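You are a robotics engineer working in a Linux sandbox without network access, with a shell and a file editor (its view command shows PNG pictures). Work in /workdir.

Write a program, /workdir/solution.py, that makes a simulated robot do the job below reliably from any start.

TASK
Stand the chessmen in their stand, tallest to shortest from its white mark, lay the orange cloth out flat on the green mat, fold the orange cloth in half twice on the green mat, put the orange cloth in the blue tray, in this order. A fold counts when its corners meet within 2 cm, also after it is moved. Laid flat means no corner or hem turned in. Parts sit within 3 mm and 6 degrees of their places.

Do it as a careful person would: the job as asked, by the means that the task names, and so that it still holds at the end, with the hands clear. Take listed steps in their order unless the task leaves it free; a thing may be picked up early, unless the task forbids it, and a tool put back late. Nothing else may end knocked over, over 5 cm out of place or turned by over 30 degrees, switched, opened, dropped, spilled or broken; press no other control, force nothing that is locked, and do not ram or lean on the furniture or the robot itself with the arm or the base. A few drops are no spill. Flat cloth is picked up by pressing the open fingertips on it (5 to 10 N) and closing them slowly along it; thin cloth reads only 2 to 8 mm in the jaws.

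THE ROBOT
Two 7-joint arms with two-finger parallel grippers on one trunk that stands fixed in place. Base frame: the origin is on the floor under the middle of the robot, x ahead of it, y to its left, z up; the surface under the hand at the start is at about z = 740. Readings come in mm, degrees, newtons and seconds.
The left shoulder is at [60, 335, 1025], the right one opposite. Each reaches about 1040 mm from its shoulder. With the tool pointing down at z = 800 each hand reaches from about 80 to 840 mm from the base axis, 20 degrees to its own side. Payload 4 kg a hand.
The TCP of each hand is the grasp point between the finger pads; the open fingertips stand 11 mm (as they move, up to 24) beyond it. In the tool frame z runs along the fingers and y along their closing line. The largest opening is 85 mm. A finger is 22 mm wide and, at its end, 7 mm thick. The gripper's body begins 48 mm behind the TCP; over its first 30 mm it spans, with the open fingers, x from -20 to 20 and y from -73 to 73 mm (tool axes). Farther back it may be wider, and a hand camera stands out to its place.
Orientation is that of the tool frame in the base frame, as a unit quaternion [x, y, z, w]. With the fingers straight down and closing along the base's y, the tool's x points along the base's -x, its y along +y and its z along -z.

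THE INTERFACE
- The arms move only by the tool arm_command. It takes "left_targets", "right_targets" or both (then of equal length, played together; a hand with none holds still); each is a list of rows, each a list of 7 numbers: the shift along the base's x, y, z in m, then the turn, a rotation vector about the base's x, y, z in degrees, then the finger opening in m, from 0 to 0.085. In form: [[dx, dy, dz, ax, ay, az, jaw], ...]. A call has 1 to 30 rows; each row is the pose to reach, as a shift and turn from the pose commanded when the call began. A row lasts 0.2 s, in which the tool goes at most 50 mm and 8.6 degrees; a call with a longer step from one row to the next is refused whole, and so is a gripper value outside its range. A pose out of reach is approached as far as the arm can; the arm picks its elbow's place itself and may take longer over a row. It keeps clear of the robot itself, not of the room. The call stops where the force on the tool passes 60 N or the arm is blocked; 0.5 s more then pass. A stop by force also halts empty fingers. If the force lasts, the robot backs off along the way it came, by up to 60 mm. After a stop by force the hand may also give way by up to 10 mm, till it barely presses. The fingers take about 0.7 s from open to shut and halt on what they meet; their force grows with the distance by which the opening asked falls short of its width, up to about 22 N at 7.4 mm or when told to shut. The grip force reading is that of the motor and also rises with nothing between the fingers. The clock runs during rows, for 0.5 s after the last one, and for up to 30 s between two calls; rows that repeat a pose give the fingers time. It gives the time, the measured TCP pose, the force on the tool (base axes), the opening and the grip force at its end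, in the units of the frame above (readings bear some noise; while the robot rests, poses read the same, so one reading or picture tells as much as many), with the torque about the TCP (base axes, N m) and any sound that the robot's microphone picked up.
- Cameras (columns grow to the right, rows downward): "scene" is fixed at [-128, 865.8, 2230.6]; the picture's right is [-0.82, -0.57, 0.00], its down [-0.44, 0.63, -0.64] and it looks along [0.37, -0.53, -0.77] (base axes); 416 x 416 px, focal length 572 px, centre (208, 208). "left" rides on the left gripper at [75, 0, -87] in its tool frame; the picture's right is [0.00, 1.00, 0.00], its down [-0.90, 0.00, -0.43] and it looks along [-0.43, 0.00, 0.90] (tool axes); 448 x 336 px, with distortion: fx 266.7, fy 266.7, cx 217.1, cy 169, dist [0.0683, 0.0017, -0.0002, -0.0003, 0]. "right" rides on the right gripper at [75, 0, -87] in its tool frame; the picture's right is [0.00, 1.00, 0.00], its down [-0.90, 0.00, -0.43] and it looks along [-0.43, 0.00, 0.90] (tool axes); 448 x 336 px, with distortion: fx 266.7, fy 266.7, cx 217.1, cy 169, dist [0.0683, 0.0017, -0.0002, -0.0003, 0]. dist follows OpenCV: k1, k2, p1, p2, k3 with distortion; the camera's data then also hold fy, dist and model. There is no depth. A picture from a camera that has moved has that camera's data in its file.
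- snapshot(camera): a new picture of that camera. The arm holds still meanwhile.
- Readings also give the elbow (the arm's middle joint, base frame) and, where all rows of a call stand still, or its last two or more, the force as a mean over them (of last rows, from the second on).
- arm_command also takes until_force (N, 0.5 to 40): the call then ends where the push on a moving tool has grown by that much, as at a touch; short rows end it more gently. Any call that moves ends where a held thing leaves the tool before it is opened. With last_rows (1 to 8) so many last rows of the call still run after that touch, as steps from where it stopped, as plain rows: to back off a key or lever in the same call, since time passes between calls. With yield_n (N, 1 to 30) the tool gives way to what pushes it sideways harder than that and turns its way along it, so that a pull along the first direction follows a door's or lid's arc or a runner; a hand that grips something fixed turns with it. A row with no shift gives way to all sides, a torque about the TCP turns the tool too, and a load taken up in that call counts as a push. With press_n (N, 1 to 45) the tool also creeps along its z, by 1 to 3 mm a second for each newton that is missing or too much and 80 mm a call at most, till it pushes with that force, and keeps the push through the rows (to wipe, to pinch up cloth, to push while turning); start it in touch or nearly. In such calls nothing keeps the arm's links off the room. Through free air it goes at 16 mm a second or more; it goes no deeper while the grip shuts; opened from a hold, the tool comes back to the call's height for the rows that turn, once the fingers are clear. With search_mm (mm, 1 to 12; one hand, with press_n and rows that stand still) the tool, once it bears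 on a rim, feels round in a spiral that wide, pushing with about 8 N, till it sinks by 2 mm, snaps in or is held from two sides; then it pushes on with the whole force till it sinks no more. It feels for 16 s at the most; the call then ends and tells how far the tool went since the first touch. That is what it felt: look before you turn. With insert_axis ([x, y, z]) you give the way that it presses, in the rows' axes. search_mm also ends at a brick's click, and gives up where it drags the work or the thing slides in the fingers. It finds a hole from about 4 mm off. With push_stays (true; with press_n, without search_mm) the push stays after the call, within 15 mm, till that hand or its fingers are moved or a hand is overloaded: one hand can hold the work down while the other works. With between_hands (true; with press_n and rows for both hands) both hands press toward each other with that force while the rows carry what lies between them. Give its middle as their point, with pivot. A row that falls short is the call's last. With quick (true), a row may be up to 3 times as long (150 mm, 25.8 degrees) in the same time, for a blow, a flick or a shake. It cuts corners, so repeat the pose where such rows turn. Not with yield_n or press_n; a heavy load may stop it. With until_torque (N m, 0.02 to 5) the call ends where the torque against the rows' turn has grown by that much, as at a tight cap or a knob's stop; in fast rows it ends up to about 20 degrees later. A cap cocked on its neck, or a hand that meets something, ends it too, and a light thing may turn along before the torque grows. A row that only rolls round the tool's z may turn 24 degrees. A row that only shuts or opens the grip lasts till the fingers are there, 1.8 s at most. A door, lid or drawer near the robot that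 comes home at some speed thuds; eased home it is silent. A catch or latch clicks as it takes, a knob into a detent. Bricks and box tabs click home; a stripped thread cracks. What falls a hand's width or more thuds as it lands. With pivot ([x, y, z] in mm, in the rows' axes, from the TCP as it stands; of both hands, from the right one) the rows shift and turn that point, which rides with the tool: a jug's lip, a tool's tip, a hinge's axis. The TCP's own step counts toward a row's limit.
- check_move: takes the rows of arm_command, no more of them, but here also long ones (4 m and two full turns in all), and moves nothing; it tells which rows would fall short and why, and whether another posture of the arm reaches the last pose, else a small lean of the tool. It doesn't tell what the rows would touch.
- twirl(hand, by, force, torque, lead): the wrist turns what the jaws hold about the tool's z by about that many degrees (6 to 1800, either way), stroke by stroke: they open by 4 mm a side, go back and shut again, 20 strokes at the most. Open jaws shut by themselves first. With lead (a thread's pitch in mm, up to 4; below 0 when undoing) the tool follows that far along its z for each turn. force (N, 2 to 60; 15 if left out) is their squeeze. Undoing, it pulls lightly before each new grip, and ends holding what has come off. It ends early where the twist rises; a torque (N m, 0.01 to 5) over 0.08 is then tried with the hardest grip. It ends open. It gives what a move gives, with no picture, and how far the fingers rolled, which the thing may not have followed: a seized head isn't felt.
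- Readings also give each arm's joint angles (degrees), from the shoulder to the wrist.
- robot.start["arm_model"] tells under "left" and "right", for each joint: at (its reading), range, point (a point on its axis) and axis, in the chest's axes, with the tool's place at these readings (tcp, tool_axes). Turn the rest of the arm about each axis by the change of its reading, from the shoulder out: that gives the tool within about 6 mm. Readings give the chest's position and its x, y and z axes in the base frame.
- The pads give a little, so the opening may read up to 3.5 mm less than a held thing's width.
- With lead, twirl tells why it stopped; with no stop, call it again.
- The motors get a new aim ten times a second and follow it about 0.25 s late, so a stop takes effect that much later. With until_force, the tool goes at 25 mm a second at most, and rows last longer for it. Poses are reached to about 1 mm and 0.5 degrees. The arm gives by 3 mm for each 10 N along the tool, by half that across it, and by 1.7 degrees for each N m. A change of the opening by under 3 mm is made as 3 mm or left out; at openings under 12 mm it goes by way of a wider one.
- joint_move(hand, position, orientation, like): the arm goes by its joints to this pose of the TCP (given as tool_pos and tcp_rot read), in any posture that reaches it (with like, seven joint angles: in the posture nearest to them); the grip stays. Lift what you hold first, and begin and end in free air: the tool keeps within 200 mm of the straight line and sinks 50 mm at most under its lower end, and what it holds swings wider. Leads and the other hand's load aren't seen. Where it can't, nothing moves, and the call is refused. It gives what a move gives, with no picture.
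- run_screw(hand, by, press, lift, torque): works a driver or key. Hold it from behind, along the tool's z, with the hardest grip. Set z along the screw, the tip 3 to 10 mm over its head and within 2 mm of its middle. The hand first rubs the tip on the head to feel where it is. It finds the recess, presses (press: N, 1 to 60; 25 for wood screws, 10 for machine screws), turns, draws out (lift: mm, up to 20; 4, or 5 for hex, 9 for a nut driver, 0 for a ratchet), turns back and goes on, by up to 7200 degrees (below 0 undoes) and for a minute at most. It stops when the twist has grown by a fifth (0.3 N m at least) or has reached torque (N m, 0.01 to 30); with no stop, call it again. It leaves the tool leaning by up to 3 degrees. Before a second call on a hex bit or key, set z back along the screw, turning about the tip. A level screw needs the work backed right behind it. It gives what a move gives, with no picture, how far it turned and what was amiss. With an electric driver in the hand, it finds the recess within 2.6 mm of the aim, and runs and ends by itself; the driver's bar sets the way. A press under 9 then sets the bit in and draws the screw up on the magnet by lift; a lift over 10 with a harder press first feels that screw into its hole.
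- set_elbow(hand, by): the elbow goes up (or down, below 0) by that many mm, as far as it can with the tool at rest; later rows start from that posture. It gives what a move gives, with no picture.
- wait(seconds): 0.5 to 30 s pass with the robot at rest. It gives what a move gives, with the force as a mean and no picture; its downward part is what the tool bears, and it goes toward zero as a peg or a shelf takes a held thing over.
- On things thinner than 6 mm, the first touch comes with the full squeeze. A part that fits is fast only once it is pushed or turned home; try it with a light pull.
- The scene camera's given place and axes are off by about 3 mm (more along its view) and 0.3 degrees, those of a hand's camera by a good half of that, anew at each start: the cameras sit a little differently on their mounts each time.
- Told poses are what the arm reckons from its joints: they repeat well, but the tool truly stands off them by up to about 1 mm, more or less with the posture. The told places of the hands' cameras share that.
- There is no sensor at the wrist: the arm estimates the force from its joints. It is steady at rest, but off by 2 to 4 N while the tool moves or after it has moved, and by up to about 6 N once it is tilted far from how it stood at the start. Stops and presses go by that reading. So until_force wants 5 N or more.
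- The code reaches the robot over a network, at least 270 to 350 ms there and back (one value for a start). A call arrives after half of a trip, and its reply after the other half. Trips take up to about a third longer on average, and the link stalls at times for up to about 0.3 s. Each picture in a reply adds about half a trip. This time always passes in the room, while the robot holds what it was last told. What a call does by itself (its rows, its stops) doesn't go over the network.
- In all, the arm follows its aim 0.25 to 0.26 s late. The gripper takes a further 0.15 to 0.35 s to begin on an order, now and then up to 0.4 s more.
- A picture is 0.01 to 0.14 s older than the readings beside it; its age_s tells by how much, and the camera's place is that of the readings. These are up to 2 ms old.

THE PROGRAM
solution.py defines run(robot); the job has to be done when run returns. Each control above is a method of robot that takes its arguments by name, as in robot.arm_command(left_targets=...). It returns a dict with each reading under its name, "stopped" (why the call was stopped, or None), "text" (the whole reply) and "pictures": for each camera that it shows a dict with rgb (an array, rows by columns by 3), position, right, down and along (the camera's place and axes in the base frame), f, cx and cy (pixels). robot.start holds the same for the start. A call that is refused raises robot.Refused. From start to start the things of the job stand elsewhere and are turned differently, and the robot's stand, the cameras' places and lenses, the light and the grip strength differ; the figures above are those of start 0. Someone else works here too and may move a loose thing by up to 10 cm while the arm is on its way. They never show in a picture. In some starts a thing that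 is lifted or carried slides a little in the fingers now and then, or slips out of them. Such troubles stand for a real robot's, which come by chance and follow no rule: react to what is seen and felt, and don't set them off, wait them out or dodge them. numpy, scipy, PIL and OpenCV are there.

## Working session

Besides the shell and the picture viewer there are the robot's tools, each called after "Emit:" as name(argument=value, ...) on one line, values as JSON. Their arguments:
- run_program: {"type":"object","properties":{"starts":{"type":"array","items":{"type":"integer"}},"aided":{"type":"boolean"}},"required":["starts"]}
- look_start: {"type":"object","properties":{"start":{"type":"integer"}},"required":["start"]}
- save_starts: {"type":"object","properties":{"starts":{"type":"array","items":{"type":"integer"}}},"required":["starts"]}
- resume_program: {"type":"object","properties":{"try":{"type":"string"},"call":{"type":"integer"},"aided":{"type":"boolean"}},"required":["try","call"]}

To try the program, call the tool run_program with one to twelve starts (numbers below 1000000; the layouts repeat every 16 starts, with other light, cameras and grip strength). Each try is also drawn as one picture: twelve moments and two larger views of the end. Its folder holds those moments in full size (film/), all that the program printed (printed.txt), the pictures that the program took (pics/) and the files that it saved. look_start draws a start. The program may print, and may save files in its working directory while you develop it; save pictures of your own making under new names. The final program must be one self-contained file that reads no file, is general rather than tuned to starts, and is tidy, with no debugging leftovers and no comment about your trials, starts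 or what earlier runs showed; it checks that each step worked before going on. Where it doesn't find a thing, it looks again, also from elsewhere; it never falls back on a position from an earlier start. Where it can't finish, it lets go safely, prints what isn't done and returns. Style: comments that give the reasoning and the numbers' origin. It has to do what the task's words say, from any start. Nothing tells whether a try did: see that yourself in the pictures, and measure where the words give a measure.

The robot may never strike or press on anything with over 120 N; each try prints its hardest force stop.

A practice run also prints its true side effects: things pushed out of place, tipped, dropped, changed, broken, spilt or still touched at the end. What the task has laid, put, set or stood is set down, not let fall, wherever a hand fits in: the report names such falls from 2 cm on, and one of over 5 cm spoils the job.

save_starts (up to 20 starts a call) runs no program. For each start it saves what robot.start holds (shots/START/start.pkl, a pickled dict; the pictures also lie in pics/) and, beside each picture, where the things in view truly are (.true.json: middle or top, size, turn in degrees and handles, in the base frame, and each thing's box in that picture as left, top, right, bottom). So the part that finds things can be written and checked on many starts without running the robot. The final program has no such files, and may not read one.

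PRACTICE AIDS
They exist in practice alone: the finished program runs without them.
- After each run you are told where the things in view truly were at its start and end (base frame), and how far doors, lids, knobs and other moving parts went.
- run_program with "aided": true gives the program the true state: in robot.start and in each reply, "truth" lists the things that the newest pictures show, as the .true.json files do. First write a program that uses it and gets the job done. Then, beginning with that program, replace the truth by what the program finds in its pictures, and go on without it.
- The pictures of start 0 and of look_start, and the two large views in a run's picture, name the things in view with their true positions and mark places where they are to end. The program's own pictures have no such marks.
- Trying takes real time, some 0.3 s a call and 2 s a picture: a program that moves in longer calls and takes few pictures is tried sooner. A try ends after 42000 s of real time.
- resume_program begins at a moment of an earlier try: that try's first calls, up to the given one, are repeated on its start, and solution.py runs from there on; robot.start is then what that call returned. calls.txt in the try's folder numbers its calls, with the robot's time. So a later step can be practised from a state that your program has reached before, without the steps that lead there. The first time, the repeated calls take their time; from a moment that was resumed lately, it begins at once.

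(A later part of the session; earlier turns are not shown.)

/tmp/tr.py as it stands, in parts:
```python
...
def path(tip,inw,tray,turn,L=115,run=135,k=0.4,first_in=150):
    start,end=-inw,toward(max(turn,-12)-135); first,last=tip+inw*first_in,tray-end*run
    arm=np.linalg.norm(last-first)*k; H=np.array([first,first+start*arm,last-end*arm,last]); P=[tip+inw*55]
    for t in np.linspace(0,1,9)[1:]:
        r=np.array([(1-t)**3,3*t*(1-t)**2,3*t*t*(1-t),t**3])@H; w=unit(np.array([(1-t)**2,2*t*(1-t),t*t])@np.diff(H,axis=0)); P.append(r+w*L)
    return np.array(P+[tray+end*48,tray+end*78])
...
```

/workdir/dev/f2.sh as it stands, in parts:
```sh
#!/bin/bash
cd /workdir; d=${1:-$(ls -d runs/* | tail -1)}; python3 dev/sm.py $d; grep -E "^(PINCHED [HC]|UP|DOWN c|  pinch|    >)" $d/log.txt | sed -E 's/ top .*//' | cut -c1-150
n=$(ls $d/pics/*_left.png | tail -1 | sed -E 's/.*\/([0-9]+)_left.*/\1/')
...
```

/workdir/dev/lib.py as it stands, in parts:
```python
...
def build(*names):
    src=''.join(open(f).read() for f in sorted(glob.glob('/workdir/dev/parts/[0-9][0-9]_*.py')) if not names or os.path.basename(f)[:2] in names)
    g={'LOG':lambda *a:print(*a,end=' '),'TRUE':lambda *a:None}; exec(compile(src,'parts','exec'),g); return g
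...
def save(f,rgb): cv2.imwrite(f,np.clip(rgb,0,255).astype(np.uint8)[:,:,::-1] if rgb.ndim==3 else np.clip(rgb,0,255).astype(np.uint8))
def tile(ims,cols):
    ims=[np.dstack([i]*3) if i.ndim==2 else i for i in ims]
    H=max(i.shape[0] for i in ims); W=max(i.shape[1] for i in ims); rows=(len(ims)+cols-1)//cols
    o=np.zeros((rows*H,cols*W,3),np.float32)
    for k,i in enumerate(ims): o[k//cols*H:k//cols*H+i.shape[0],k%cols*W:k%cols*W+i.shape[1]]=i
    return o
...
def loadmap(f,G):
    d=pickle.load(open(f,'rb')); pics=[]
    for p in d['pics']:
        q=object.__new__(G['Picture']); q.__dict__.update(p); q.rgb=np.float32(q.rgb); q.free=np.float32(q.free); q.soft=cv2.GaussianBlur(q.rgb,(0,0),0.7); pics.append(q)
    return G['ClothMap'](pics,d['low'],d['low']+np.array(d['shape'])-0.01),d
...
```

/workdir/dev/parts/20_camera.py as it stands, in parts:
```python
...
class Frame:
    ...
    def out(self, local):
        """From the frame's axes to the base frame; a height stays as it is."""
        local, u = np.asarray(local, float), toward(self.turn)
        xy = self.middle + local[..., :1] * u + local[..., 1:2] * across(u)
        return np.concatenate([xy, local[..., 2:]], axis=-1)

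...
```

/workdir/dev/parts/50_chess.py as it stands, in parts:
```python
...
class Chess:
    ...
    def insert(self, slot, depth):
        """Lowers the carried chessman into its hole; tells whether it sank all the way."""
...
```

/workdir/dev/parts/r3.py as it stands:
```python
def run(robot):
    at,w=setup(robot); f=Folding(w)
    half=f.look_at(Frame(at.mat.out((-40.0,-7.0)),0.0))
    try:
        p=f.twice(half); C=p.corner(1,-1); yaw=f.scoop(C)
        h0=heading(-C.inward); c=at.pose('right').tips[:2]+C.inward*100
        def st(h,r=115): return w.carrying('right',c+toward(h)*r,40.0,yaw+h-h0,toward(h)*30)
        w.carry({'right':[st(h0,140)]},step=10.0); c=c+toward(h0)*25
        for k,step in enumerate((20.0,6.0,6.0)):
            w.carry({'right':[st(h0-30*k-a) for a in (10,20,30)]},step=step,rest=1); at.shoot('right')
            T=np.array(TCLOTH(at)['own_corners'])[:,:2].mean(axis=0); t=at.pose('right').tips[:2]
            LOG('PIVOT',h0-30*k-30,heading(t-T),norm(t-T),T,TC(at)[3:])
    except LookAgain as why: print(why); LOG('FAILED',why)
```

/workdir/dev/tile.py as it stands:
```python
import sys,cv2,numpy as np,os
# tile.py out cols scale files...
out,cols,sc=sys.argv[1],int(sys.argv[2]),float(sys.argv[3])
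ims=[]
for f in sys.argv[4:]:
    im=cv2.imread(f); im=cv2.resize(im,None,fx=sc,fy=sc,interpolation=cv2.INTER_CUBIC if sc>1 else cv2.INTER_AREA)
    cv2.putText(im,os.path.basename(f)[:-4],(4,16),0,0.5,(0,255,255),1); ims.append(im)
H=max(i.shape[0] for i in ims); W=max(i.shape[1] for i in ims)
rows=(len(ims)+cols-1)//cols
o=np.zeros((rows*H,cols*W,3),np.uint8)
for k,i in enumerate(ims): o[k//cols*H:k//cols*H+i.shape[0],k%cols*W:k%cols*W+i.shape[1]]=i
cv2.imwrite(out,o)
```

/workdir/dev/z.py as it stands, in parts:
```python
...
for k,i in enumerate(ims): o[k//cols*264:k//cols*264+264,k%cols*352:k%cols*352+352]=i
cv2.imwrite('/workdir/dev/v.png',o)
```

Emit:
run_program(starts=[111,112,113,115,116,117,118,120,121,122,124,125], aided=true)

```text
start 111: the program ran to its end; ended at 1609 s after 734 calls; force stops 0; side effects: none; picture: runs/116_start111/film.png
truly, at the start (base frame, mm): walnut display stand middle [581.0, 255.0, 750.0], turned -86.0 degrees; brass king middle [513.0, 174.0, 780.0], turned -118.0 degrees; brass queen middle [508.0, 242.0, 775.0], turned 51.0 degrees; brass bishop middle [392.0, 238.0, 770.0], turned 110.0 degrees; brass rook middle [653.0, 248.0, 765.0], turned -158.0 degrees; brass pawn middle [641.0, 90.0, 761.0], turned 85.0 degrees; brass pawn middle [410.0, 285.0, 761.0], turned 20.0 degrees; orange cloth middle [749.0, -473.0, 758.0], its own corners [[706.0, -395.0, 745.0], [662.0, -476.0, 758.0], [847.0, -508.0, 741.0], [745.0, -390.0, 753.0]], 28% lying open; green mat top [562.0, -130.0, 744.0], turned 90.0 degrees; blue tray top [511.0, -456.0, 744.0], turned 79.0 degrees; blue tray middle [511.0, -456.0, 752.0], turned -101.0 degrees; chessmen leaflet middle [836.0, 170.0, 873.0], turned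 -90.0 degrees
truly, at the end (base frame, mm): walnut display stand middle [581.0, 255.0, 750.0], turned -85.0 degrees; brass king middle [573.0, 360.0, 792.0], turned -87.0 degrees; brass queen middle [576.0, 318.0, 787.0], turned 66.0 degrees; brass bishop middle [579.0, 276.0, 782.0], turned -76.0 degrees; brass rook middle [583.0, 235.0, 777.0], turned -140.0 degrees; brass pawn middle [589.0, 151.0, 773.0], turned 98.0 degrees; brass pawn middle [585.0, 193.0, 773.0], turned 38.0 degrees; orange cloth middle [503.0, -455.0, 748.0], its own corners [[438.0, -375.0, 746.0], [443.0, -383.0, 749.0], [436.0, -392.0, 745.0], [440.0, -381.0, 745.0]], 26% lying open; green mat top [562.0, -130.0, 744.0], turned 90.0 degrees; blue tray top [511.0, -456.0, 744.0], turned 79.0 degrees; blue tray middle [511.0, -456.0, 752.0], turned -101.0 degrees; red tape gun middle [458.0, 647.0, 769.0], turned 5.0 degrees
All done.

start 112: the program ran to its end; ended at 680 s after 345 calls; force stops 0; side effects: none; picture: runs/116_start112/film.png
truly, at the start (base frame, mm): walnut display stand middle [554.0, 265.0, 750.0], turned -87.0 degrees; brass king middle [433.0, 175.0, 780.0], turned -81.0 degrees; brass queen middle [381.0, 147.0, 775.0], turned 129.0 degrees; brass bishop middle [622.0, 199.0, 770.0], turned -60.0 degrees; brass rook middle [492.0, 254.0, 765.0], turned 3.0 degrees; brass pawn middle [489.0, 160.0, 761.0], turned -56.0 degrees; brass pawn middle [449.0, 334.0, 761.0], turned 17.0 degrees; orange cloth middle [748.0, -396.0, 759.0], its own corners [[668.0, -360.0, 741.0], [669.0, -449.0, 754.0], [839.0, -385.0, 751.0], [753.0, -307.0, 746.0]], 31% lying open; green mat top [512.0, -80.0, 744.0], turned 90.0 degrees; blue tray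 top [483.0, -405.0, 744.0], turned 93.0 degrees; blue tray middle [483.0, -405.0, 752.0], turned -87.0 degrees; chessmen leaflet middle [786.0, 220.0, 873.0], turned -90.0 degrees
truly, at the end (base frame, mm): walnut display stand middle [554.0, 265.0, 750.0], turned -87.0 degrees; brass king middle [549.0, 371.0, 792.0], turned -69.0 degrees; brass queen middle [551.0, 329.0, 787.0], turned 138.0 degrees; brass bishop middle [554.0, 287.0, 782.0], turned -47.0 degrees; brass rook middle [556.0, 245.0, 777.0], turned 14.0 degrees; brass pawn middle [558.0, 203.0, 773.0], turned -44.0 degrees; brass pawn middle [560.0, 161.0, 773.0], turned 28.0 degrees; orange cloth middle [483.0, -400.0, 748.0], its own corners [[415.0, -330.0, 747.0], [413.0, -328.0, 748.0], [416.0, -329.0, 751.0], [414.0, -336.0, 745.0]], 27% lying open; blue tray top [483.0, -405.0, 744.0], turned 93.0 degrees; blue tray middle [483.0, -405.0, 752.0], turned -87.0 degrees
All done.

start 113: the program ran to its end; ended at 1707 s after 700 calls; force stops 0; side effects: none; picture: runs/116_start113/film.png
truly, at the start (base frame, mm): walnut display stand middle [588.0, 250.0, 750.0], turned -93.0 degrees; brass king middle [432.0, 146.0, 780.0], turned -103.0 degrees; brass queen middle [446.0, 99.0, 775.0], turned 20.0 degrees; brass bishop middle [511.0, 252.0, 770.0], turned 147.0 degrees; brass rook middle [691.0, 120.0, 765.0], turned 0.0 degrees; brass pawn middle [395.0, 243.0, 761.0], turned -156.0 degrees; brass pawn middle [639.0, 93.0, 761.0], turned 7.0 degrees; orange cloth middle [746.0, -413.0, 760.0], its own corners [[632.0, -375.0, 763.0], [663.0, -449.0, 753.0], [861.0, -411.0, 741.0], [727.0, -330.0, 754.0]], 29% lying open; green mat top [562.0,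 -130.0, 744.0], turned 90.0 degrees; blue tray top [492.0, -479.0, 744.0], turned 97.0 degrees; blue tray middle [492.0, -479.0, 752.0], turned -83.0 degrees; chessmen leaflet middle [836.0, 170.0, 873.0], turned -90.0 degrees
truly, at the end (base frame, mm): walnut display stand middle [588.0, 250.0, 750.0], turned -93.0 degrees; brass king middle [594.0, 355.0, 792.0], turned -95.0 degrees; brass queen middle [591.0, 313.0, 787.0], turned 30.0 degrees; orange cloth middle [566.0, -152.0, 746.0], its own corners [[434.0, -313.0, 748.0], [414.0, -21.0, 745.0], [703.0, 0.0, 746.0], [704.0, -259.0, 745.0]], 96% lying open; green mat top [562.0, -130.0, 744.0], turned 90.0 degrees; blue tray top [492.0, -479.0, 744.0], turned 97.0 degrees; blue tray middle [492.0, -479.0, 752.0], turned -83.0 degrees; red tape gun middle [458.0, 647.0, 769.0], turned 5.0 degrees
Gave up: time
Not done: stand the chessmen in their stand; lay the cloth out flat; fold the cloth twice; put the cloth in the tray

start 115: the program ran to its end; ended at 1307 s after 595 calls; force stops 0; side effects: none; picture: runs/116_start115/film.png
truly, at the start (base frame, mm): walnut display stand middle [556.0, 436.0, 750.0], turned 88.0 degrees; brass king middle [422.0, 389.0, 780.0], turned -68.0 degrees; brass queen middle [491.0, 298.0, 775.0], turned -144.0 degrees; brass bishop middle [433.0, 323.0, 770.0], turned 145.0 degrees; brass rook middle [493.0, 459.0, 765.0], turned 119.0 degrees; brass pawn middle [385.0, 316.0, 761.0], turned -42.0 degrees; brass pawn middle [375.0, 395.0, 761.0], turned 166.0 degrees; orange cloth middle [663.0, -272.0, 756.0], its own corners [[614.0, -178.0, 756.0], [565.0, -277.0, 741.0], [772.0, -309.0, 741.0], [747.0, -177.0, 741.0]],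 38% lying open; green mat top [462.0, 70.0, 744.0], turned 90.0 degrees; blue tray top [413.0, -266.0, 744.0], turned 76.0 degrees; blue tray middle [413.0, -266.0, 752.0], turned -104.0 degrees; chessmen leaflet middle [736.0, 370.0, 873.0], turned -90.0 degrees
truly, at the end (base frame, mm): walnut display stand middle [556.0, 436.0, 750.0], turned 88.0 degrees; brass king middle [552.0, 332.0, 792.0], turned -62.0 degrees; brass queen middle [554.0, 373.0, 787.0], turned -140.0 degrees; brass bishop middle [556.0, 415.0, 782.0], turned 150.0 degrees; brass rook middle [557.0, 457.0, 777.0], turned 126.0 degrees; brass pawn middle [560.0, 541.0, 773.0], turned -31.0 degrees; brass pawn middle [558.0, 499.0, 773.0], turned 178.0 degrees; orange cloth middle [407.0, -264.0, 748.0], its own corners [[347.0, -181.0, 749.0], [353.0, -186.0, 747.0], [355.0, -189.0, 745.0], [352.0, -188.0, 763.0]], 27% lying open; green mat top [462.0, 70.0, 744.0], turned 90.0 degrees; blue tray top [413.0, -266.0, 744.0], turned 76.0 degrees; blue tray middle [413.0, -266.0, 752.0], turned -104.0 degrees; chessmen leaflet middle [736.0, 370.0, 873.0], turned -90.0 degrees
All done.

start 116: the program ran to its end; ended at 1196 s after 536 calls; force stops 0; side effects: none; picture: runs/116_start116/film.png
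truly, at the start (base frame, mm): walnut display stand middle [528.0, 310.0, 750.0], turned -90.0 degrees; brass king middle [463.0, 319.0, 780.0], turned -123.0 degrees; brass queen middle [442.0, 188.0, 775.0], turned 179.0 degrees; brass bishop middle [415.0, 465.0, 770.0], turned 173.0 degrees; brass rook middle [634.0, 236.0, 765.0], turned 156.0 degrees; brass pawn middle [340.0, 376.0, 761.0], turned -86.0 degrees; brass pawn middle [399.0, 210.0, 761.0], turned 177.0 degrees; orange cloth middle [715.0, -356.0, 758.0], its own corners [[630.0, -298.0, 755.0], [624.0, -395.0, 753.0], [807.0, -354.0, 741.0], [764.0, -252.0, 741.0]], 32% lying open; green mat top [512.0, -30.0, 744.0], turned 90.0 degrees; blue tray top [465.0, -359.0, 744.0], turned 103.0 degrees; blue tray middle [465.0, -359.0, 752.0], turned -77.0 degrees; chessmen leaflet middle [786.0, 270.0, 873.0], turned -90.0 degrees
truly, at the end (base frame, mm): walnut display stand middle [528.0, 310.0, 750.0], turned -90.0 degrees; brass king middle [528.0, 415.0, 792.0], turned -112.0 degrees; brass queen middle [528.0, 373.0, 787.0], turned -170.0 degrees; brass bishop middle [528.0, 332.0, 782.0], turned -177.0 degrees; brass rook middle [529.0, 289.0, 777.0], turned 165.0 degrees; brass pawn middle [529.0, 206.0, 773.0], turned -75.0 degrees; brass pawn middle [529.0, 247.0, 773.0], turned -172.0 degrees; orange cloth middle [464.0, -358.0, 749.0], its own corners [[388.0, -295.0, 753.0], [389.0, -295.0, 750.0], [387.0, -296.0, 748.0], [393.0, -304.0, 745.0]], 25% lying open; blue tray top [465.0, -360.0, 744.0], turned 103.0 degrees; blue tray middle [465.0, -360.0, 752.0], turned -77.0 degrees; red tape gun middle [409.0, 747.0, 769.0], turned 5.0 degrees
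All done.

start 117: the program ran to its end; ended at 823 s after 396 calls; force stops 0; side effects: none; picture: runs/116_start117/film.png
truly, at the start (base frame, mm): walnut display stand middle [575.0, 412.0, 750.0], turned 126.0 degrees; brass king middle [404.0, 340.0, 780.0], turned -64.0 degrees; brass queen middle [375.0, 219.0, 775.0], turned -119.0 degrees; brass bishop middle [447.0, 363.0, 770.0], turned 130.0 degrees; brass rook middle [355.0, 346.0, 765.0], turned -19.0 degrees; brass pawn middle [415.0, 408.0, 761.0], turned -140.0 degrees; brass pawn middle [353.0, 429.0, 761.0], turned 103.0 degrees; orange cloth middle [680.0, -333.0, 759.0], its own corners [[620.0, -261.0, 742.0], [585.0, -353.0, 752.0], [784.0, -364.0, 741.0], [721.0, -239.0, 741.0]], 33% lying open; green mat top [512.0, 20.0, 744.0], turned 90.0 degrees; blue tray top [443.0, -307.0, 744.0], turned 103.0 degrees; blue tray middle [443.0, -307.0, 752.0], turned -77.0 degrees; chessmen leaflet middle [786.0, 320.0, 873.0], turned -90.0 degrees
truly, at the end (base frame, mm): walnut display stand middle [575.0, 412.0, 750.0], turned 126.0 degrees; brass king middle [636.0, 327.0, 792.0], turned -16.0 degrees; brass queen middle [612.0, 361.0, 787.0], turned -77.0 degrees; brass bishop middle [588.0, 395.0, 782.0], turned 172.0 degrees; brass rook middle [563.0, 429.0, 777.0], turned 29.0 degrees; brass pawn middle [539.0, 463.0, 773.0], turned -91.0 degrees; brass pawn middle [514.0, 497.0, 773.0], turned 150.0 degrees; orange cloth middle [436.0, -305.0, 748.0], its own corners [[353.0, -262.0, 745.0], [352.0, -261.0, 750.0], [349.0, -253.0, 748.0], [353.0, -251.0, 746.0]], 27% lying open; green mat top [512.0, 20.0, 744.0], turned 90.0 degrees; blue tray top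 [443.0, -308.0, 744.0], turned 103.0 degrees; blue tray middle [443.0, -308.0, 752.0], turned -77.0 degrees
All done.

start 118: the program ran to its end; ended at 1343 s after 619 calls; force stops 0; side effects: none; picture: runs/116_start118/film.png
truly, at the start (base frame, mm): walnut display stand middle [638.0, 326.0, 750.0], turned -91.0 degrees; brass king middle [523.0, 223.0, 780.0], turned -88.0 degrees; brass queen middle [444.0, 397.0, 775.0], turned 146.0 degrees; brass bishop middle [723.0, 190.0, 770.0], turned -25.0 degrees; brass rook middle [546.0, 325.0, 765.0], turned 95.0 degrees; brass pawn middle [461.0, 261.0, 761.0], turned 45.0 degrees; brass pawn middle [699.0, 392.0, 761.0], turned -19.0 degrees; orange cloth middle [808.0, -362.0, 758.0], its own corners [[738.0, -312.0, 744.0], [715.0, -395.0, 756.0], [905.0, -367.0, 742.0], [885.0, -251.0, 741.0]], 34% lying open; green mat top [612.0, -30.0, 744.0], turned 90.0 degrees; blue tray top [559.0, -392.0, 744.0], turned 71.0 degrees; blue tray middle [559.0, -392.0, 752.0], turned -109.0 degrees; chessmen leaflet middle [886.0, 270.0, 873.0], turned -90.0 degrees
truly, at the end (base frame, mm): walnut display stand middle [638.0, 327.0, 750.0], turned -91.0 degrees; brass king middle [641.0, 432.0, 792.0], turned -80.0 degrees; brass queen middle [639.0, 390.0, 787.0], turned 153.0 degrees; brass bishop middle [638.0, 348.0, 782.0], turned -16.0 degrees; brass rook middle [638.0, 306.0, 777.0], turned 103.0 degrees; brass pawn middle [637.0, 264.0, 773.0], turned 55.0 degrees; brass pawn middle [635.0, 222.0, 773.0], turned -65.0 degrees; orange cloth middle [558.0, -386.0, 748.0], its own corners [[514.0, -293.0, 754.0], [522.0, -298.0, 752.0], [519.0, -301.0, 745.0], [509.0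, -306.0, 754.0]], 28% lying open; green mat top [612.0, -30.0, 744.0], turned 90.0 degrees; blue tray top [559.0, -392.0, 744.0], turned 71.0 degrees; blue tray middle [559.0, -392.0, 752.0], turned -109.0 degrees
All done.

start 120: the program ran to its end; ended at 1008 s after 521 calls; force stops 0; side effects: none; picture: runs/116_start120/film.png
truly, at the start (base frame, mm): walnut display stand middle [565.0, 350.0, 750.0], turned -91.0 degrees; brass king middle [379.0, 285.0, 780.0], turned -96.0 degrees; brass queen middle [363.0, 244.0, 775.0], turned -61.0 degrees; brass bishop middle [420.0, 310.0, 770.0], turned 111.0 degrees; brass rook middle [359.0, 373.0, 765.0], turned 63.0 degrees; brass pawn middle [475.0, 353.0, 761.0], turned 70.0 degrees; brass pawn middle [467.0, 489.0, 761.0], turned 53.0 degrees; orange cloth middle [697.0, -311.0, 758.0], its own corners [[626.0, -257.0, 741.0], [607.0, -344.0, 754.0], [799.0, -300.0, 741.0], [676.0, -232.0, 744.0]], 28% lying open; green mat top [512.0, 20.0, 744.0], turned 90.0 degrees; blue tray top [438.0, -330.0, 744.0], turned 98.0 degrees; chessmen leaflet middle [786.0, 320.0, 873.0], turned -90.0 degrees; blue tray middle [438.0, -330.0, 752.0], turned -82.0 degrees
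truly, at the end (base frame, mm): walnut display stand middle [566.0, 350.0, 750.0], turned -91.0 degrees; brass king middle [568.0, 455.0, 792.0], turned -84.0 degrees; brass queen middle [567.0, 413.0, 787.0], turned -50.0 degrees; brass bishop middle [566.0, 372.0, 782.0], turned 124.0 degrees; brass rook middle [565.0, 329.0, 777.0], turned 71.0 degrees; brass pawn middle [564.0, 287.0, 773.0], turned 82.0 degrees; brass pawn middle [563.0, 246.0, 773.0], turned 57.0 degrees; orange cloth middle [435.0, -323.0, 748.0], its own corners [[357.0, -269.0, 745.0], [358.0, -263.0, 745.0], [353.0, -263.0, 747.0], [360.0, -266.0, 754.0]], 27% lying open; green mat top [512.0, 20.0, 744.0], turned 90.0 degrees; blue tray top [438.0, -330.0, 744.0], turned 98.0 degrees; blue tray middle [438.0, -330.0, 752.0], turned -82.0 degrees
All done.

start 121: the program ran to its end; ended at 1739 s after 727 calls; force stops 0; side effects: none; picture: runs/116_start121/film.png
truly, at the start (base frame, mm): walnut display stand middle [566.0, 415.0, 750.0], turned -94.0 degrees; brass king middle [338.0, 311.0, 780.0], turned -101.0 degrees; brass queen middle [385.0, 500.0, 775.0], turned 99.0 degrees; brass bishop middle [388.0, 269.0, 770.0], turned -130.0 degrees; brass rook middle [436.0, 280.0, 765.0], turned 137.0 degrees; brass pawn middle [430.0, 342.0, 761.0], turned -76.0 degrees; brass pawn middle [488.0, 267.0, 761.0], turned -26.0 degrees; orange cloth middle [706.0, -273.0, 758.0], its own corners [[673.0, -188.0, 741.0], [610.0, -253.0, 754.0], [790.0, -327.0, 741.0], [776.0, -209.0, 745.0]], 29% lying open; green mat top [512.0, 70.0, 744.0], turned 90.0 degrees; blue tray top [437.0, -259.0, 744.0], turned 95.0 degrees; blue tray middle [437.0,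 -259.0, 752.0], turned -85.0 degrees; chessmen leaflet middle [786.0, 370.0, 873.0], turned -90.0 degrees
truly, at the end (base frame, mm): walnut display stand middle [566.0, 415.0, 750.0], turned -94.0 degrees; brass king middle [573.0, 520.0, 792.0], turned -96.0 degrees; brass queen middle [570.0, 478.0, 787.0], turned 108.0 degrees; brass bishop middle [568.0, 436.0, 782.0], turned -113.0 degrees; brass rook middle [565.0, 394.0, 777.0], turned 153.0 degrees; brass pawn middle [562.0, 352.0, 773.0], turned -64.0 degrees; brass pawn middle [559.0, 310.0, 773.0], turned -19.0 degrees; orange cloth middle [526.0, 48.0, 746.0], its own corners [[654.0, 210.0, 745.0], [656.0, -48.0, 773.0], [405.0, -120.0, 745.0], [385.0, 156.0, 771.0]], 96% lying open; green mat top [512.0, 70.0, 744.0], turned 90.0 degrees; blue tray top [437.0, -259.0, 744.0], turned 95.0 degrees; blue tray middle [437.0, -259.0, 752.0], turned -85.0 degrees
Gave up: time
Not done: stand the chessmen in their stand; lay the cloth out flat; fold the cloth twice; put the cloth in the tray

start 122: the program ran to its end; ended at 795 s after 374 calls; force stops 0; side effects: none; picture: runs/116_start122/film.png
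truly, at the start (base frame, mm): walnut display stand middle [637.0, 288.0, 750.0], turned -81.0 degrees; brass king middle [475.0, 138.0, 780.0], turned -68.0 degrees; brass queen middle [476.0, 380.0, 775.0], turned 122.0 degrees; brass bishop middle [550.0, 230.0, 770.0], turned -24.0 degrees; brass rook middle [550.0, 143.0, 765.0], turned 138.0 degrees; brass pawn middle [481.0, 196.0, 761.0], turned 138.0 degrees; brass pawn middle [460.0, 331.0, 761.0], turned -11.0 degrees; orange cloth middle [835.0, -335.0, 758.0], its own corners [[755.0, -290.0, 749.0], [752.0, -386.0, 751.0], [936.0, -330.0, 741.0], [875.0, -206.0, 741.0]], 35% lying open; green mat top [612.0, -80.0, 744.0], turned 90.0 degrees; blue tray top [556.0, -390.0, 744.0], turned 85.0 degrees; blue tray middle [556.0, -390.0, 752.0], turned -95.0 degrees; chessmen leaflet middle [886.0, 220.0, 873.0], turned -90.0 degrees
truly, at the end (base frame, mm): walnut display stand middle [637.0, 288.0, 750.0], turned -82.0 degrees; brass king middle [622.0, 392.0, 792.0], turned -51.0 degrees; brass queen middle [628.0, 350.0, 787.0], turned 142.0 degrees; brass bishop middle [634.0, 309.0, 782.0], turned -4.0 degrees; brass rook middle [641.0, 267.0, 777.0], turned 157.0 degrees; brass pawn middle [652.0, 184.0, 773.0], turned 157.0 degrees; brass pawn middle [647.0, 226.0, 773.0], turned 1.0 degrees; orange cloth middle [553.0, -388.0, 748.0], its own corners [[489.0, -316.0, 757.0], [486.0, -316.0, 749.0], [489.0, -317.0, 747.0], [490.0, -321.0, 745.0]], 27% lying open; green mat top [612.0, -80.0, 744.0], turned 90.0 degrees; blue tray top [556.0, -390.0, 744.0], turned 85.0 degrees; blue tray middle [556.0, -390.0, 752.0], turned -95.0 degrees; red tape gun middle [508.0, 697.0, 769.0], turned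 5.0 degrees
All done.

start 124: the program ran to its end; ended at 952 s after 427 calls; force stops 0; side effects: none; picture: runs/116_start124/film.png
truly, at the start (base frame, mm): walnut display stand middle [620.0, 334.0, 750.0], turned 80.0 degrees; brass king middle [417.0, 270.0, 780.0], turned -74.0 degrees; brass queen middle [460.0, 439.0, 775.0], turned 49.0 degrees; brass bishop middle [423.0, 177.0, 770.0], turned 160.0 degrees; brass rook middle [510.0, 330.0, 765.0], turned 44.0 degrees; brass pawn middle [344.0, 212.0, 761.0], turned 3.0 degrees; brass pawn middle [513.0, 195.0, 761.0], turned -101.0 degrees; orange cloth middle [741.0, -383.0, 756.0], its own corners [[718.0, -296.0, 741.0], [638.0, -363.0, 741.0], [834.0, -431.0, 741.0], [763.0, -299.0, 743.0]], 31% lying open; green mat top [512.0, -30.0, 744.0], turned 90.0 degrees; blue tray top [436.0, -352.0, 744.0], turned 84.0 degrees; chessmen leaflet middle [786.0, 270.0, 873.0], turned -90.0 degrees; blue tray middle [436.0, -352.0, 752.0], turned -96.0 degrees
truly, at the end (base frame, mm): walnut display stand middle [620.0, 334.0, 750.0], turned 80.0 degrees; brass king middle [602.0, 230.0, 792.0], turned -75.0 degrees; brass queen middle [610.0, 272.0, 787.0], turned 48.0 degrees; brass bishop middle [617.0, 313.0, 782.0], turned 162.0 degrees; brass rook middle [624.0, 355.0, 777.0], turned 42.0 degrees; brass pawn middle [638.0, 437.0, 773.0], turned 6.0 degrees; brass pawn middle [631.0, 396.0, 773.0], turned -103.0 degrees; orange cloth middle [434.0, -351.0, 748.0], its own corners [[371.0, -286.0, 745.0], [373.0, -275.0, 748.0], [369.0, -272.0, 745.0], [376.0, -273.0, 745.0]], 27% lying open; blue tray top [436.0, -352.0, 744.0], turned 84.0 degrees; blue tray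 middle [436.0, -352.0, 752.0], turned -96.0 degrees; red tape gun middle [408.0, 747.0, 769.0], turned 5.0 degrees
All done.

start 125: the program ran to its end; ended at 1413 s after 632 calls; force stops 0; side effects: none; picture: runs/116_start125/film.png
truly, at the start (base frame, mm): walnut display stand middle [526.0, 282.0, 750.0], turned -90.0 degrees; brass king middle [452.0, 253.0, 780.0], turned -95.0 degrees; brass queen middle [369.0, 173.0, 775.0], turned -166.0 degrees; brass bishop middle [319.0, 184.0, 770.0], turned 99.0 degrees; brass rook middle [377.0, 296.0, 765.0], turned 82.0 degrees; brass pawn middle [384.0, 125.0, 761.0], turned -10.0 degrees; brass pawn middle [346.0, 224.0, 761.0], turned -69.0 degrees; orange cloth middle [657.0, -364.0, 759.0], its own corners [[540.0, -345.0, 741.0], [588.0, -419.0, 755.0], [703.0, -331.0, 770.0], [669.0, -264.0, 748.0]], 26% lying open; green mat top [462.0, -80.0, 744.0], turned 90.0 degrees; blue tray top [425.0, -435.0, 744.0], turned 82.0 degrees; chessmen leaflet middle [736.0, 220.0, 873.0], turned -90.0 degrees; blue tray middle [425.0, -435.0, 752.0], turned -98.0 degrees
truly, at the end (base frame, mm): walnut display stand middle [526.0, 282.0, 750.0], turned -90.0 degrees; brass king middle [526.0, 387.0, 792.0], turned -87.0 degrees; brass queen middle [526.0, 345.0, 787.0], turned -157.0 degrees; brass bishop middle [526.0, 303.0, 782.0], turned 105.0 degrees; brass rook middle [527.0, 261.0, 777.0], turned 90.0 degrees; brass pawn middle [527.0, 219.0, 773.0], turned -1.0 degrees; brass pawn middle [527.0, 177.0, 773.0], turned -61.0 degrees; orange cloth middle [426.0, -441.0, 748.0], its own corners [[371.0, -371.0, 745.0], [382.0, -357.0, 762.0], [375.0, -352.0, 751.0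], [375.0, -356.0, 745.0]], 27% lying open; green mat top [462.0, -80.0, 744.0], turned 90.0 degrees; blue tray top [431.0, -443.0, 744.0], turned 74.0 degrees; blue tray middle [431.0, -443.0, 752.0], turned -106.0 degrees
All done.
```

```bash
cd /workdir && python3 dev/sm.py runs/116_* | cut -c1-420
```

```text
== 116_start111 
    | F1 -1,5 -2,6 | [148. 296.] 0.99 0 | g30 | g18 | g13 | g12 | H w2.4 | C w2.8 | 
     F2 22 0,0,0 2,20,0 2,19,2 -10,1,10 | [149.5 165. ] 0.94 0 | FOLD FAILED the second fold isn't neat 823.30 | MISSED [left] | 
    | F1 -1,-6 -1,-11 | [148. 303.9] 0.97 0 | g27 | g16 | g15 | H w2.0 | C w3.2 | 
     F2 11 0,0,0 -2,5,2 -8,8,3 -4,0,5 | [151.8 155.4] 0.96 0 | t-26 | t-45 | B w12./3.6 | 
     TRAY 17 0,0,0 -4,-11,0 -2,6,1 3,-2,4 | IN TRAY [-85.6 -86.8] [75.1 79.5] 5.73 | lies on 0.96 | [147.9 155.7] 0.96 0
== 116_start112 
    | F1 -1,-2 0,-2 | [148. 301.] 0.99 0 | g25 | g15 | g14 | H w1.9 | C w5.1 | 
     F2 8 0,0,0 -5,6,2 -8,2,2 -4,1,5 | [152.2 156.3] 0.97 0 | t-37 | t-45 | B w6.7/4.8 | 
     TRAY 8 0,0,0 1,6,2 -1,8,3 2,7,6 | IN TRAY [-74.8 -78.6] [82.4 82.7] -3.60 | lies on 0.99 | [150. 153.] 0.98 0
== 116_start113 
    | F1 -3,6 -15,20 | [146. 300.] 0.99 0 | g30 | g16 | g15 | H w2.3 | C w6.5 | 
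     F2 22 0,0,0 -6,5,2 9,-11,3 -7,4,8 | [152.6 155. ] 0.95 0 | t-23 | t-44 | B w12./4.2 | 
     TRAY 28 0,0,0 -2,7,2 14,-7,3 -14,-12,6 | IN TRAY [-76. -77.3] [85.7 85.5] -4.79 | lies on 0.99 | [156.6 158.1] 0.93 0 | FOLD FAILED the cloth doesn't lie folded in the tray 927.60
== 116_start115 
    | F1 -3,-8 3,-6 | [149.8 298. ] 0.97 0 | g28 | g15 | g15 | H w2.1 | C w2.9 | 
     F2 15 0,0,0 -6,3,2 -13,8,3 -4,1,19 | [152.8 152.1] 0.96 0 | t-44 | t-45 | B w6.0/3.1 | 
     TRAY 11 0,0,0 -2,3,2 -8,8,4 -3,1,18 | IN TRAY [-84.6 -82.4] [72.5 77.5] 4.32 | lies on 0.98 | [151.3 152.3] 0.96 0
== 116_start116 
    | F1 8,6 -1,5 | [148.3 294.1] 0.98 0 | g29 | g16 | g14 | H w2.4 | C w2.0 | 
     F2 38 0,0,0 -31,22,2 -26,26,3 -30,23,5 | [154.2 153.4] 0.94 0 | t-40 | t-45 | B w7.6/7.6 | 
     TRAY 10 0,0,0 -6,8,3 -4,9,5 -5,9,8 | IN TRAY [-78.4 -78.7] [83. 80.] -8.06 | lies on 0.98 | [146.7 148.8] 0.95 0
== 116_start117 
    | F1 0,0 -1,-1 | [147. 296.] 0.99 0 | g28 | g14 | g14 | H w3.9 | C w5.2 | 
     F2 13 0,0,0 2,11,2 -5,9,3 -6,1,4 | [151.9 156.7] 0.96 0 | t-39 | t-45 | B w11./5.2 | 
     TRAY 11 0,0,0 0,11,1 -4,9,3 -1,1,5 | IN TRAY [-78.3 -79.1] [73.2 77.3] 1.75 | lies on 0.99 | [148.5 153.7] 0.97 0
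== 116_start118 
    | F1 -1,1 -1,-1 | [149.8 293.6] 0.97 0 | g28 | g16 | g15 | H w3.9 | C w4.4 | 
     F2 15 0,0,0 -10,3,1 -15,-3,1 -1,0,6 | [151. 155.3] 0.96 0 | FOLD FAILED the top layer's corner doesn't show 605.00 | 
    | F1 -2,-3 0,-3 | [147. 296.7] 0.99 0 | g27 | g15 | g14 | H w2.1 | C w5.2 | 
     F2 11 0,0,0 1,3,6 -9,6,8 -5,3,9 | [153. 153.2] 0.96 0 | t-39 | t-45 | B w12./3.9 | 
     TRAY 15 0,0,0 3,3,7 -5,8,9 -10,-5,9 | IN TRAY [-74.9 -75.3] [76.3 80.3] -0.75 | lies on 0.99 | [150.6 155.1] 0.97 0
== 116_start120 
    | F1 0,-2 2,-6 | [147. 294.] 0.99 0 | g25 | g15 | g14 | H w2.4 | C w5.5 | 
     F2 16 0,0,0 4,9,0 0,11,1 10,13,8 | [150. 152.] 0.98 0 | t-40 | t-45 | B w7.9/3.5 | 
     TRAY 8 0,0,0 1,6,0 -4,6,2 3,3,9 | IN TRAY [-74.2 -74.7] [74.9 79.7] 1.34 | lies on 0.99 | [148.7 151.9] 0.97 0
== 116_start121 never flat
== 116_start122 
    | F1 0,1 2,0 | [146.6 293.1] 0.99 0 | g29 | g15 | g14 | H w2.4 | C w5.9 | 
     F2 11 0,0,0 -8,2,1 -8,8,5 -5,5,12 | [150.9 151. ] 0.96 0 | t-33 | t-45 | B w8.4/4.4 | 
     TRAY 6 0,0,0 -1,4,2 -4,5,4 -1,5,12 | IN TRAY [-74.2 -79.7] [75.2 74.3] 1.42 | lies on 0.99 | [147.7 150.9] 0.96 0
== 116_start124 
    | F1 2,-5 0,-8 | [147.7 298.8] 0.98 0 | g25 | g14 | g15 | H w2.1 | C w4.5 | 
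     F2 20 0,0,0 -5,19,0 4,20,0 1,15,3 | [152.6 155.4] 0.95 0 | t-40 | t-45 | B w3.9/3.3 | 
     TRAY 14 0,0,0 -2,14,0 5,13,0 2,11,3 | IN TRAY [-75.5 -77.6] [74.3 75.7] 1.04 | lies on 0.99 | [150.7 152.3] 0.97 0
== 116_start125 
    | F1 -1,4 2,6 | [148. 301.] 0.99 0 | g28 | g13 | g13 | H w2.1 | C w2.7 | 
     F2 11 0,0,0 -7,9,2 -3,9,9 -7,8,9 | [153.9 153.8] 0.96 0 | FOLD FAILED the top layer's corner doesn't show 631.50 | 
    | F1 -2,-4 4,-8 | [147.6 300.1] 0.99 0 | g26 | g13 | g13 | H w2.1 | C w2.4 | 
     F2 16 0,0,0 -3,14,0 -5,15,4 7,8,22 | [152.3 157.2] 0.96 0 | t-37 | t-45 | B w3.9/3.3 | 
     TRAY 19 0,0,0 4,15,0 4,19,6 11,14,17 | IN TRAY [-80. -79.5] [73.2 77.3] 2.05 | lies on 1.00 | [148.7 153.4] 0.98 0
```

```bash
cd /workdir && cat > dev/fp.py <<'E'
import sys,re,glob
sys.path.insert(0,'/workdir/dev')
from lib import *
# fp.py run:mapno ... : crops round the near-left corner of folded maps, with true corners
G=build(); out=[]
for a in sys.argv[1:]:
    r,k=a.split(':'); f=glob.glob('/workdir/runs/%s/map_%03d_*.pkl'%(r,int(k)))[0]
    m,d=loadmap(f,G); T=np.array(d['truth']['own_corners'])
    c=T[np.argmax(T[:,1]-T[:,0])][:2]; lo=np.round(c-m.grid.low-(20,70)).astype(int).clip(0)
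    Z=3
    for im in (m.rgb*1.3,np.dstack([m.stripe*255,m.stripe*255,m.cloth*120.])):
        z=cv2.resize(np.float32(im[lo[0]:lo[0]+90,lo[1]:lo[1]+90]),None,fx=Z,fy=Z,interpolation=cv2.INTER_CUBIC)
        for t in T: cv2.circle(z,tuple(np.round((t[:2]-m.grid.low-lo+0.5)*Z).astype(int)[::-1].tolist()),3,(255,0,255) if t[2]<755 else (0,255,255),1)
        cv2.putText(z,a[4:],(2,262),0,0.45,(255,255,255),1); out.append(z)
save('/workdir/dev/v.png',tile(out,6))
E
for s in 118 125 115 116 113; do echo $s $(grep -B1 "^JUDGE" runs/116_start$s/log.txt | grep ^MAP | awk '{print $2}'); done
```

```text
118 7 8 21 22 23
125 7 8 23 24 25
115 23 24 25
116 21 22 23
113 14 15 16
```

```bash
cd /workdir && python3 dev/fp.py 116_start118:7 116_start118:8 116_start125:7 116_start125:8 116_start125:23 116_start125:24 116_start115:23 116_start115:24 116_start116:22 > /dev/null
```

```text
(no output)
```

View /workdir/dev/v.png

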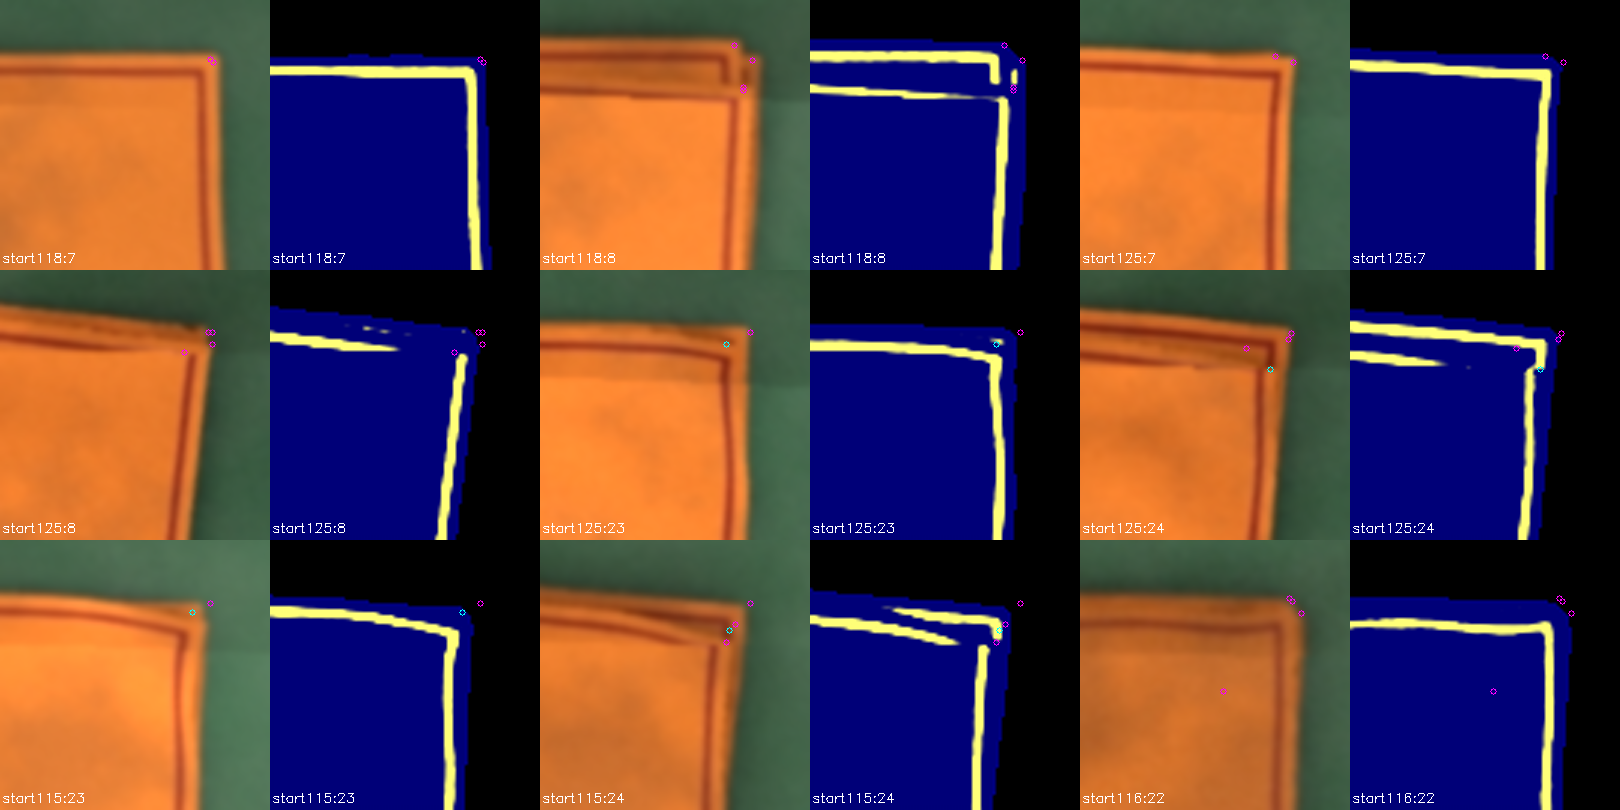

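```bash
cd /workdir && for s in 125 115 118; do echo == $s; grep -E "^(MAP .* scan|UP|DOWN c|LET GO c|PINCHED H|FLAT|lay |slide)" runs/116_start$s/log.txt | sed -E 's/open [0-9.]+ .*\| //; s/ top .*//; s/\]\] [0-9.]+ [0-9.]+\]$//' | tail -19 | head -16 | cut -c1-120; done
```

```text
== 125
MAP 20 scan t1066 [[[550 -217 746] [571 38 779] [398 126 748] [326 -160 747
lay True 254.39 [True True]
MAP 21 scan t1108 [[[309 -236 745] [324 47 769] [608 62 747] [605 -233 752
slide left [588.8 45.1] [3.5 3.6] 0.17
slide left [335.7 40.4] [-3.2 3.8] 0.00
slide right [324.4 -221.8] [-3.4 -3.6] 0.00
slide right [587.7 -222.7] [3.5 -3.6] 0.00
MAP 22 scan t1169 [[[309 -238 745] [316 56 761] [607 61 747] [606 -235 749
FLAT 1169.20
UP c1191 2.40 2.40 [[[457 -238 764] [447 54 767] [471 62 764] [459 -234 764]]
DOWN c1199 2.40 2.40 [[[350 -237 746] [354 54 763] [350 62 747] [352 -233 745]]
LET GO c1202 22.50 22.50 [[[350 -237 746] [354 54 763] [350 62 747] [352 -233 745]]
MAP 23 scan t1231 [[[350 -237 746] [354 54 763] [350 62 747] [352 -233 745
PINCHED H c1255 2.10 85.20 [[[338 -216 746] [340 31 762] [334 37 748] [340 -212 745]]
UP c1276 2.10 2.40 [[[342 -109 790] [351 -50 797] [349 -72 779] [351 -100 781]]
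DOWN c1284 2.10 2.40 [[[337 23 745] [344 34 766] [331 39 749] [334 37 745]]
== 115
MAP 20 scan t958 [[[310 -82 752] [604 -76 745] [599 218 745] [308 199 745
lay True 250.17 [True True]
MAP 21 scan t1004 [[[624 209 745] [603 -72 762] [320 -80 748] [338 208 765
slide left [606.7 194.4] [3.8 3.3] 0.00
slide left [352. 199.2] [-2.7 4.2] 0.00
slide right [339. -65.3] [-3.7 -3.4] 0.00
slide right [592.9 -63.5] [3.5 -3.5] 0.00
MAP 22 scan t1056 [[[624 210 746] [611 -76 757] [319 -81 747] [332 215 758
FLAT 1056.50
UP c1078 2.30 2.30 [[[494 217 766] [485 -74 770] [458 -84 763] [467 211 769]]
DOWN c1086 2.30 2.30 [[[354 208 745] [355 -84 745] [352 -92 750] [357 202 761]]
LET GO c1090 22.40 22.40 [[[354 208 745] [355 -84 745] [352 -92 750] [357 202 761]]
MAP 23 scan t1116 [[[354 208 745] [355 -84 745] [352 -92 750] [357 202 761
PINCHED H c1141 2.10 85.30 [[[343 186 745] [345 -62 745] [342 -68 750] [348 183 759]]
UP c1167 2.10 2.90 [[[358 56 776] [363 57 784] [357 37 782] [360 82 784]]
DOWN c1174 2.10 2.90 [[[335 99 748] [341 94 747] [348 91 745] [344 93 764]]
== 118
MAP 18 scan t982 [[[491 129 745] [489 -158 745] [780 -166 745] [758 98 774
lay True 249.74 [True True]
MAP 19 scan t1027 [[[759 111 745] [750 -174 756] [462 -186 745] [464 107 745
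slide left [740.2 96.5] [3.5 3.5] 0.00
slide left [478.7 93.1] [-3.6 3.5] 0.00
slide right [478.6 -165.8] [-3.7 -3.3] 0.00
slide right [738.1 -163.5] [3.8 -3.2] 0.00
MAP 20 scan t1084 [[[758 114 745] [751 -175 756] [462 -187 745] [462 109 745
FLAT 1083.90
UP c1110 3.10 3.10 [[[619 113 764] [626 -176 771] [616 -186 763] [600 110 765]]
DOWN c1118 2.90 3.10 [[[502 112 745] [501 -181 745] [499 -184 750] [502 109 747]]
LET GO c1121 22.10 22.10 [[[502 112 745] [501 -181 745] [499 -184 750] [502 109 748]]
MAP 21 scan t1149 [[[502 112 745] [501 -181 745] [499 -184 750] [502 109 748
PINCHED H c1180 2.10 85.30 [[[490 90 745] [488 -156 745] [486 -160 748] [492 90 749]]
UP c1205 2.10 5.20 [[[504 -31 774] [510 -47 784] [507 -54 779] [505 -15 780]]
DOWN c1212 2.10 5.20 [[[478 72 753] [488 69 751] [487 66 745] [483 71 754]]
```

```bash
cd /workdir && cat dev/lg.sh; for s in 121 113; do echo == $s; grep -E "^(OUTLINE|kite|lay |double|LOOK AGAIN|MISSED|FLAT|CHESS|FOLD)" runs/116_start$s/log.txt | sed -E 's/OUTLINE/O/; s/\.00//g' | cut -c1-70 | tr '\n' ';' | cut -c1-3000; echo; done
```

```text
#!/bin/bash
# lg.sh [run glob] [pattern]: the newest run's log without the plain moves
d=${1:-$(ls -d /workdir/runs/* | tail -1)}
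grep -v "^  go t" $d/log.txt | grep -E "${2:-.}" | cut -c1-${W:-250}
== 121
CHESS 284.50;O 0.28 [] 381;kite;kite;double [6.75 2.75];O 0.30 [] 584;kite;double [7.82 1.70];O 0.25 [] 719;kite;double [8.25 5.40];O 0.57 [] 512;kite;double [0.55 8.25];O 0.68 [298.5 298.5] 300;lay True 258.60 [True True];O 0.92 [282.7 284.4 277.9 284.4] 25;lay True 250.70 [True True];O 0.96 [294.1 289.1 416.9] 36;lay True 251.23 [True True];O 0.96 [291. 280.9 418.4] 47;lay True 248.10 [True True];O 0.89 [0.] 347;lay True 242.96 [False True];O 0.94 [283.4 291.8 407.1] 39;lay True 250.43 [True True];O 0.95 [412.3 412.3] 95;lay True 231.27 [False True];O 0.95 [282.8 289.2 417.1] 34;lay True 242.90 [True True];O 0.92 [411.3 411.3] 58;lay True 252.50 [False True];O 0.98 [290.7 416.7 291. ] 0;lay False 252.69 [True True];O 0.93 [416.2 416.2] 16;lay False 231.74 [True False];O 0.81 [0.] 291;lay False 252.83 [False True];O 0.95 [292. 292.] 69;lay False 254.36 [True True];O 0.87 [289.9 289.9] 276;lay False 253.25 [True True];O 0.98 [295.2 285.1 292.5 291.3] 0;O 0.99 [296.6 285.3 295.6 293.8] 0;lay False 258.26 [True True];O 0.97 [419.8 296.3 292.7] 9;lay True 253.67 [True True];O 0.94 [282.6 294.6 294.2 266.7] 0;lay True 252.80 [True True];O 0.91 [293.9 288.6 408.4] 36;lay True 242 [True True];O 0.94 [414.4 277. 274.9] 12;lay True 251.20 [False True];O 0.95 [416.9 416.9] 17;lay True 235.66 [False True];O 0.95 [417.8 417.8] 24;lay True 236.06 [True False];

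== 113
CHESS 234.90;O 0.28 [] 444;kite;kite;double [1.45 2.75];O 0.63 [260.7 260.7] 377;lay True 250.44 [False True];LOOK AGAIN the cloth isn't in the fingers;O 0.38 [0.] 304;kite;double [6.40 1.50];O 0.57 [] 410;lay True 220.45 [False False];O 0.93 [291.9 292.4 404.4] 45;lay True 252.60 [True True];O 0.97 [289.1 292.9 291.8 294.6] 0;O 0.98 [294.2 294.2 296.1 292.4] 0;FLAT 715.40;FOLD FAILED the cloth doesn't lie folded in the tray 927.60;O 0.26 [] 311;kite;double [0 5];O 0.51 [0.] 373;lay True 246 [False True];O 0.95 [416.4 294.3 293.6] 18;lay True 253.10 [True True];O 0.98 [416.3 293. 294.5] 14;lay True 248.50 [False True];O 0.99 [294.3 297.3 420.3] 26;lay True 252.07 [True True];O 0.97 [418.4 293.7 293.1] 15;lay True 241.53 [False True];O 0.92 [295.6 298.6 415.3] 29;lay True 253.17 [True True];O 0.99 [416.3 295.7 294.8] 13;lay False 253.87 [True True];O 0.94 [299.2 420.1 283.6] 0;lay False 249.88 [True True];O 0.96 [290.3 422.2 297.7] 23;lay False 255.19 [True True];O 0.98 [421.8 421.8] 24;lay False 250.68 [True False];O 0.94 [291.6 283.5 392.7] 89;lay True 252 [True True];O 0.95 [288.8 294.7 414. ] 29;lay True 253.57 [True True];O 0.97 [418.9 418.9] 22;lay True 249.67 [False True];O 0.93 [417.1 417.1] 29;lay True 238.93 [True False];
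```

```bash
cd /workdir && python3 dev/tile.py dev/v.png 5 0.62 $(ls runs/116_start121/map_*_scan.jpg | tail -19 | head -10) $(ls runs/116_start113/map_*_scan.jpg | tail -12 | head -5); grep -E "^MAP" runs/116_start121/log.txt | tail -19 | head -10 | sed -E 's/ scan.*\| / /' | cut -c1-90;  grep -E "^MAP" runs/116_start113/log.txt | tail -12 | head -5 | sed -E 's/ scan.*\| / /' | cut -c1-90
```

```text
MAP 18 [[[354 -87 745] [368 191 757] [652 212 745] [628 -81 767]] 767.00 1.00]
MAP 19 [[[644 -72 757] [630 188 765] [411 238 745] [393 -56 745]] 765.00 0.92]
MAP 20 [[[651 -74 748] [368 -69 756] [361 212 746] [623 172 775]] 775.00 0.96]
MAP 21 [[[369 -92 751] [635 -64 769] [653 206 746] [371 164 745]] 769.00 0.96]
MAP 22 [[[658 -89 754] [375 -69 756] [368 209 745] [638 176 771]] 771.00 0.96]
MAP 23 [[[383 -115 751] [633 -60 768] [655 195 746] [376 162 745]] 768.00 0.94]
MAP 24 [[[657 -84 750] [374 -80 756] [353 200 745] [633 193 769]] 769.00 1.00]
MAP 25 [[[367 -76 747] [637 -11 766] [612 263 745] [347 192 745]] 769.00 0.95]
MAP 26 [[[610 -125 745] [362 -47 771] [410 204 747] [619 148 769]] 774.00 0.84]
MAP 27 [[[375 -83 747] [657 -44 751] [638 209 745] [356 190 745]] 764.00 0.98]
MAP 22 [[[704 10 753] [704 -281 758] [414 -283 745] [417 -14 745]] 763.00 1.00]
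MAP 23 [[[416 11 745] [416 -282 745] [710 -283 756] [680 -19 757]] 757.00 1.00]
MAP 24 [[[697 11 759] [701 -276 757] [411 -287 745] [419 -11 745]] 762.00 0.99]
MAP 25 [[[453 44 745] [416 -248 745] [710 -279 753] [686 -19 757]] 766.00 0.94]
MAP 26 [[[691 6 755] [703 -283 757] [411 -299 745] [413 -17 745]] 760.00 0.98]
```

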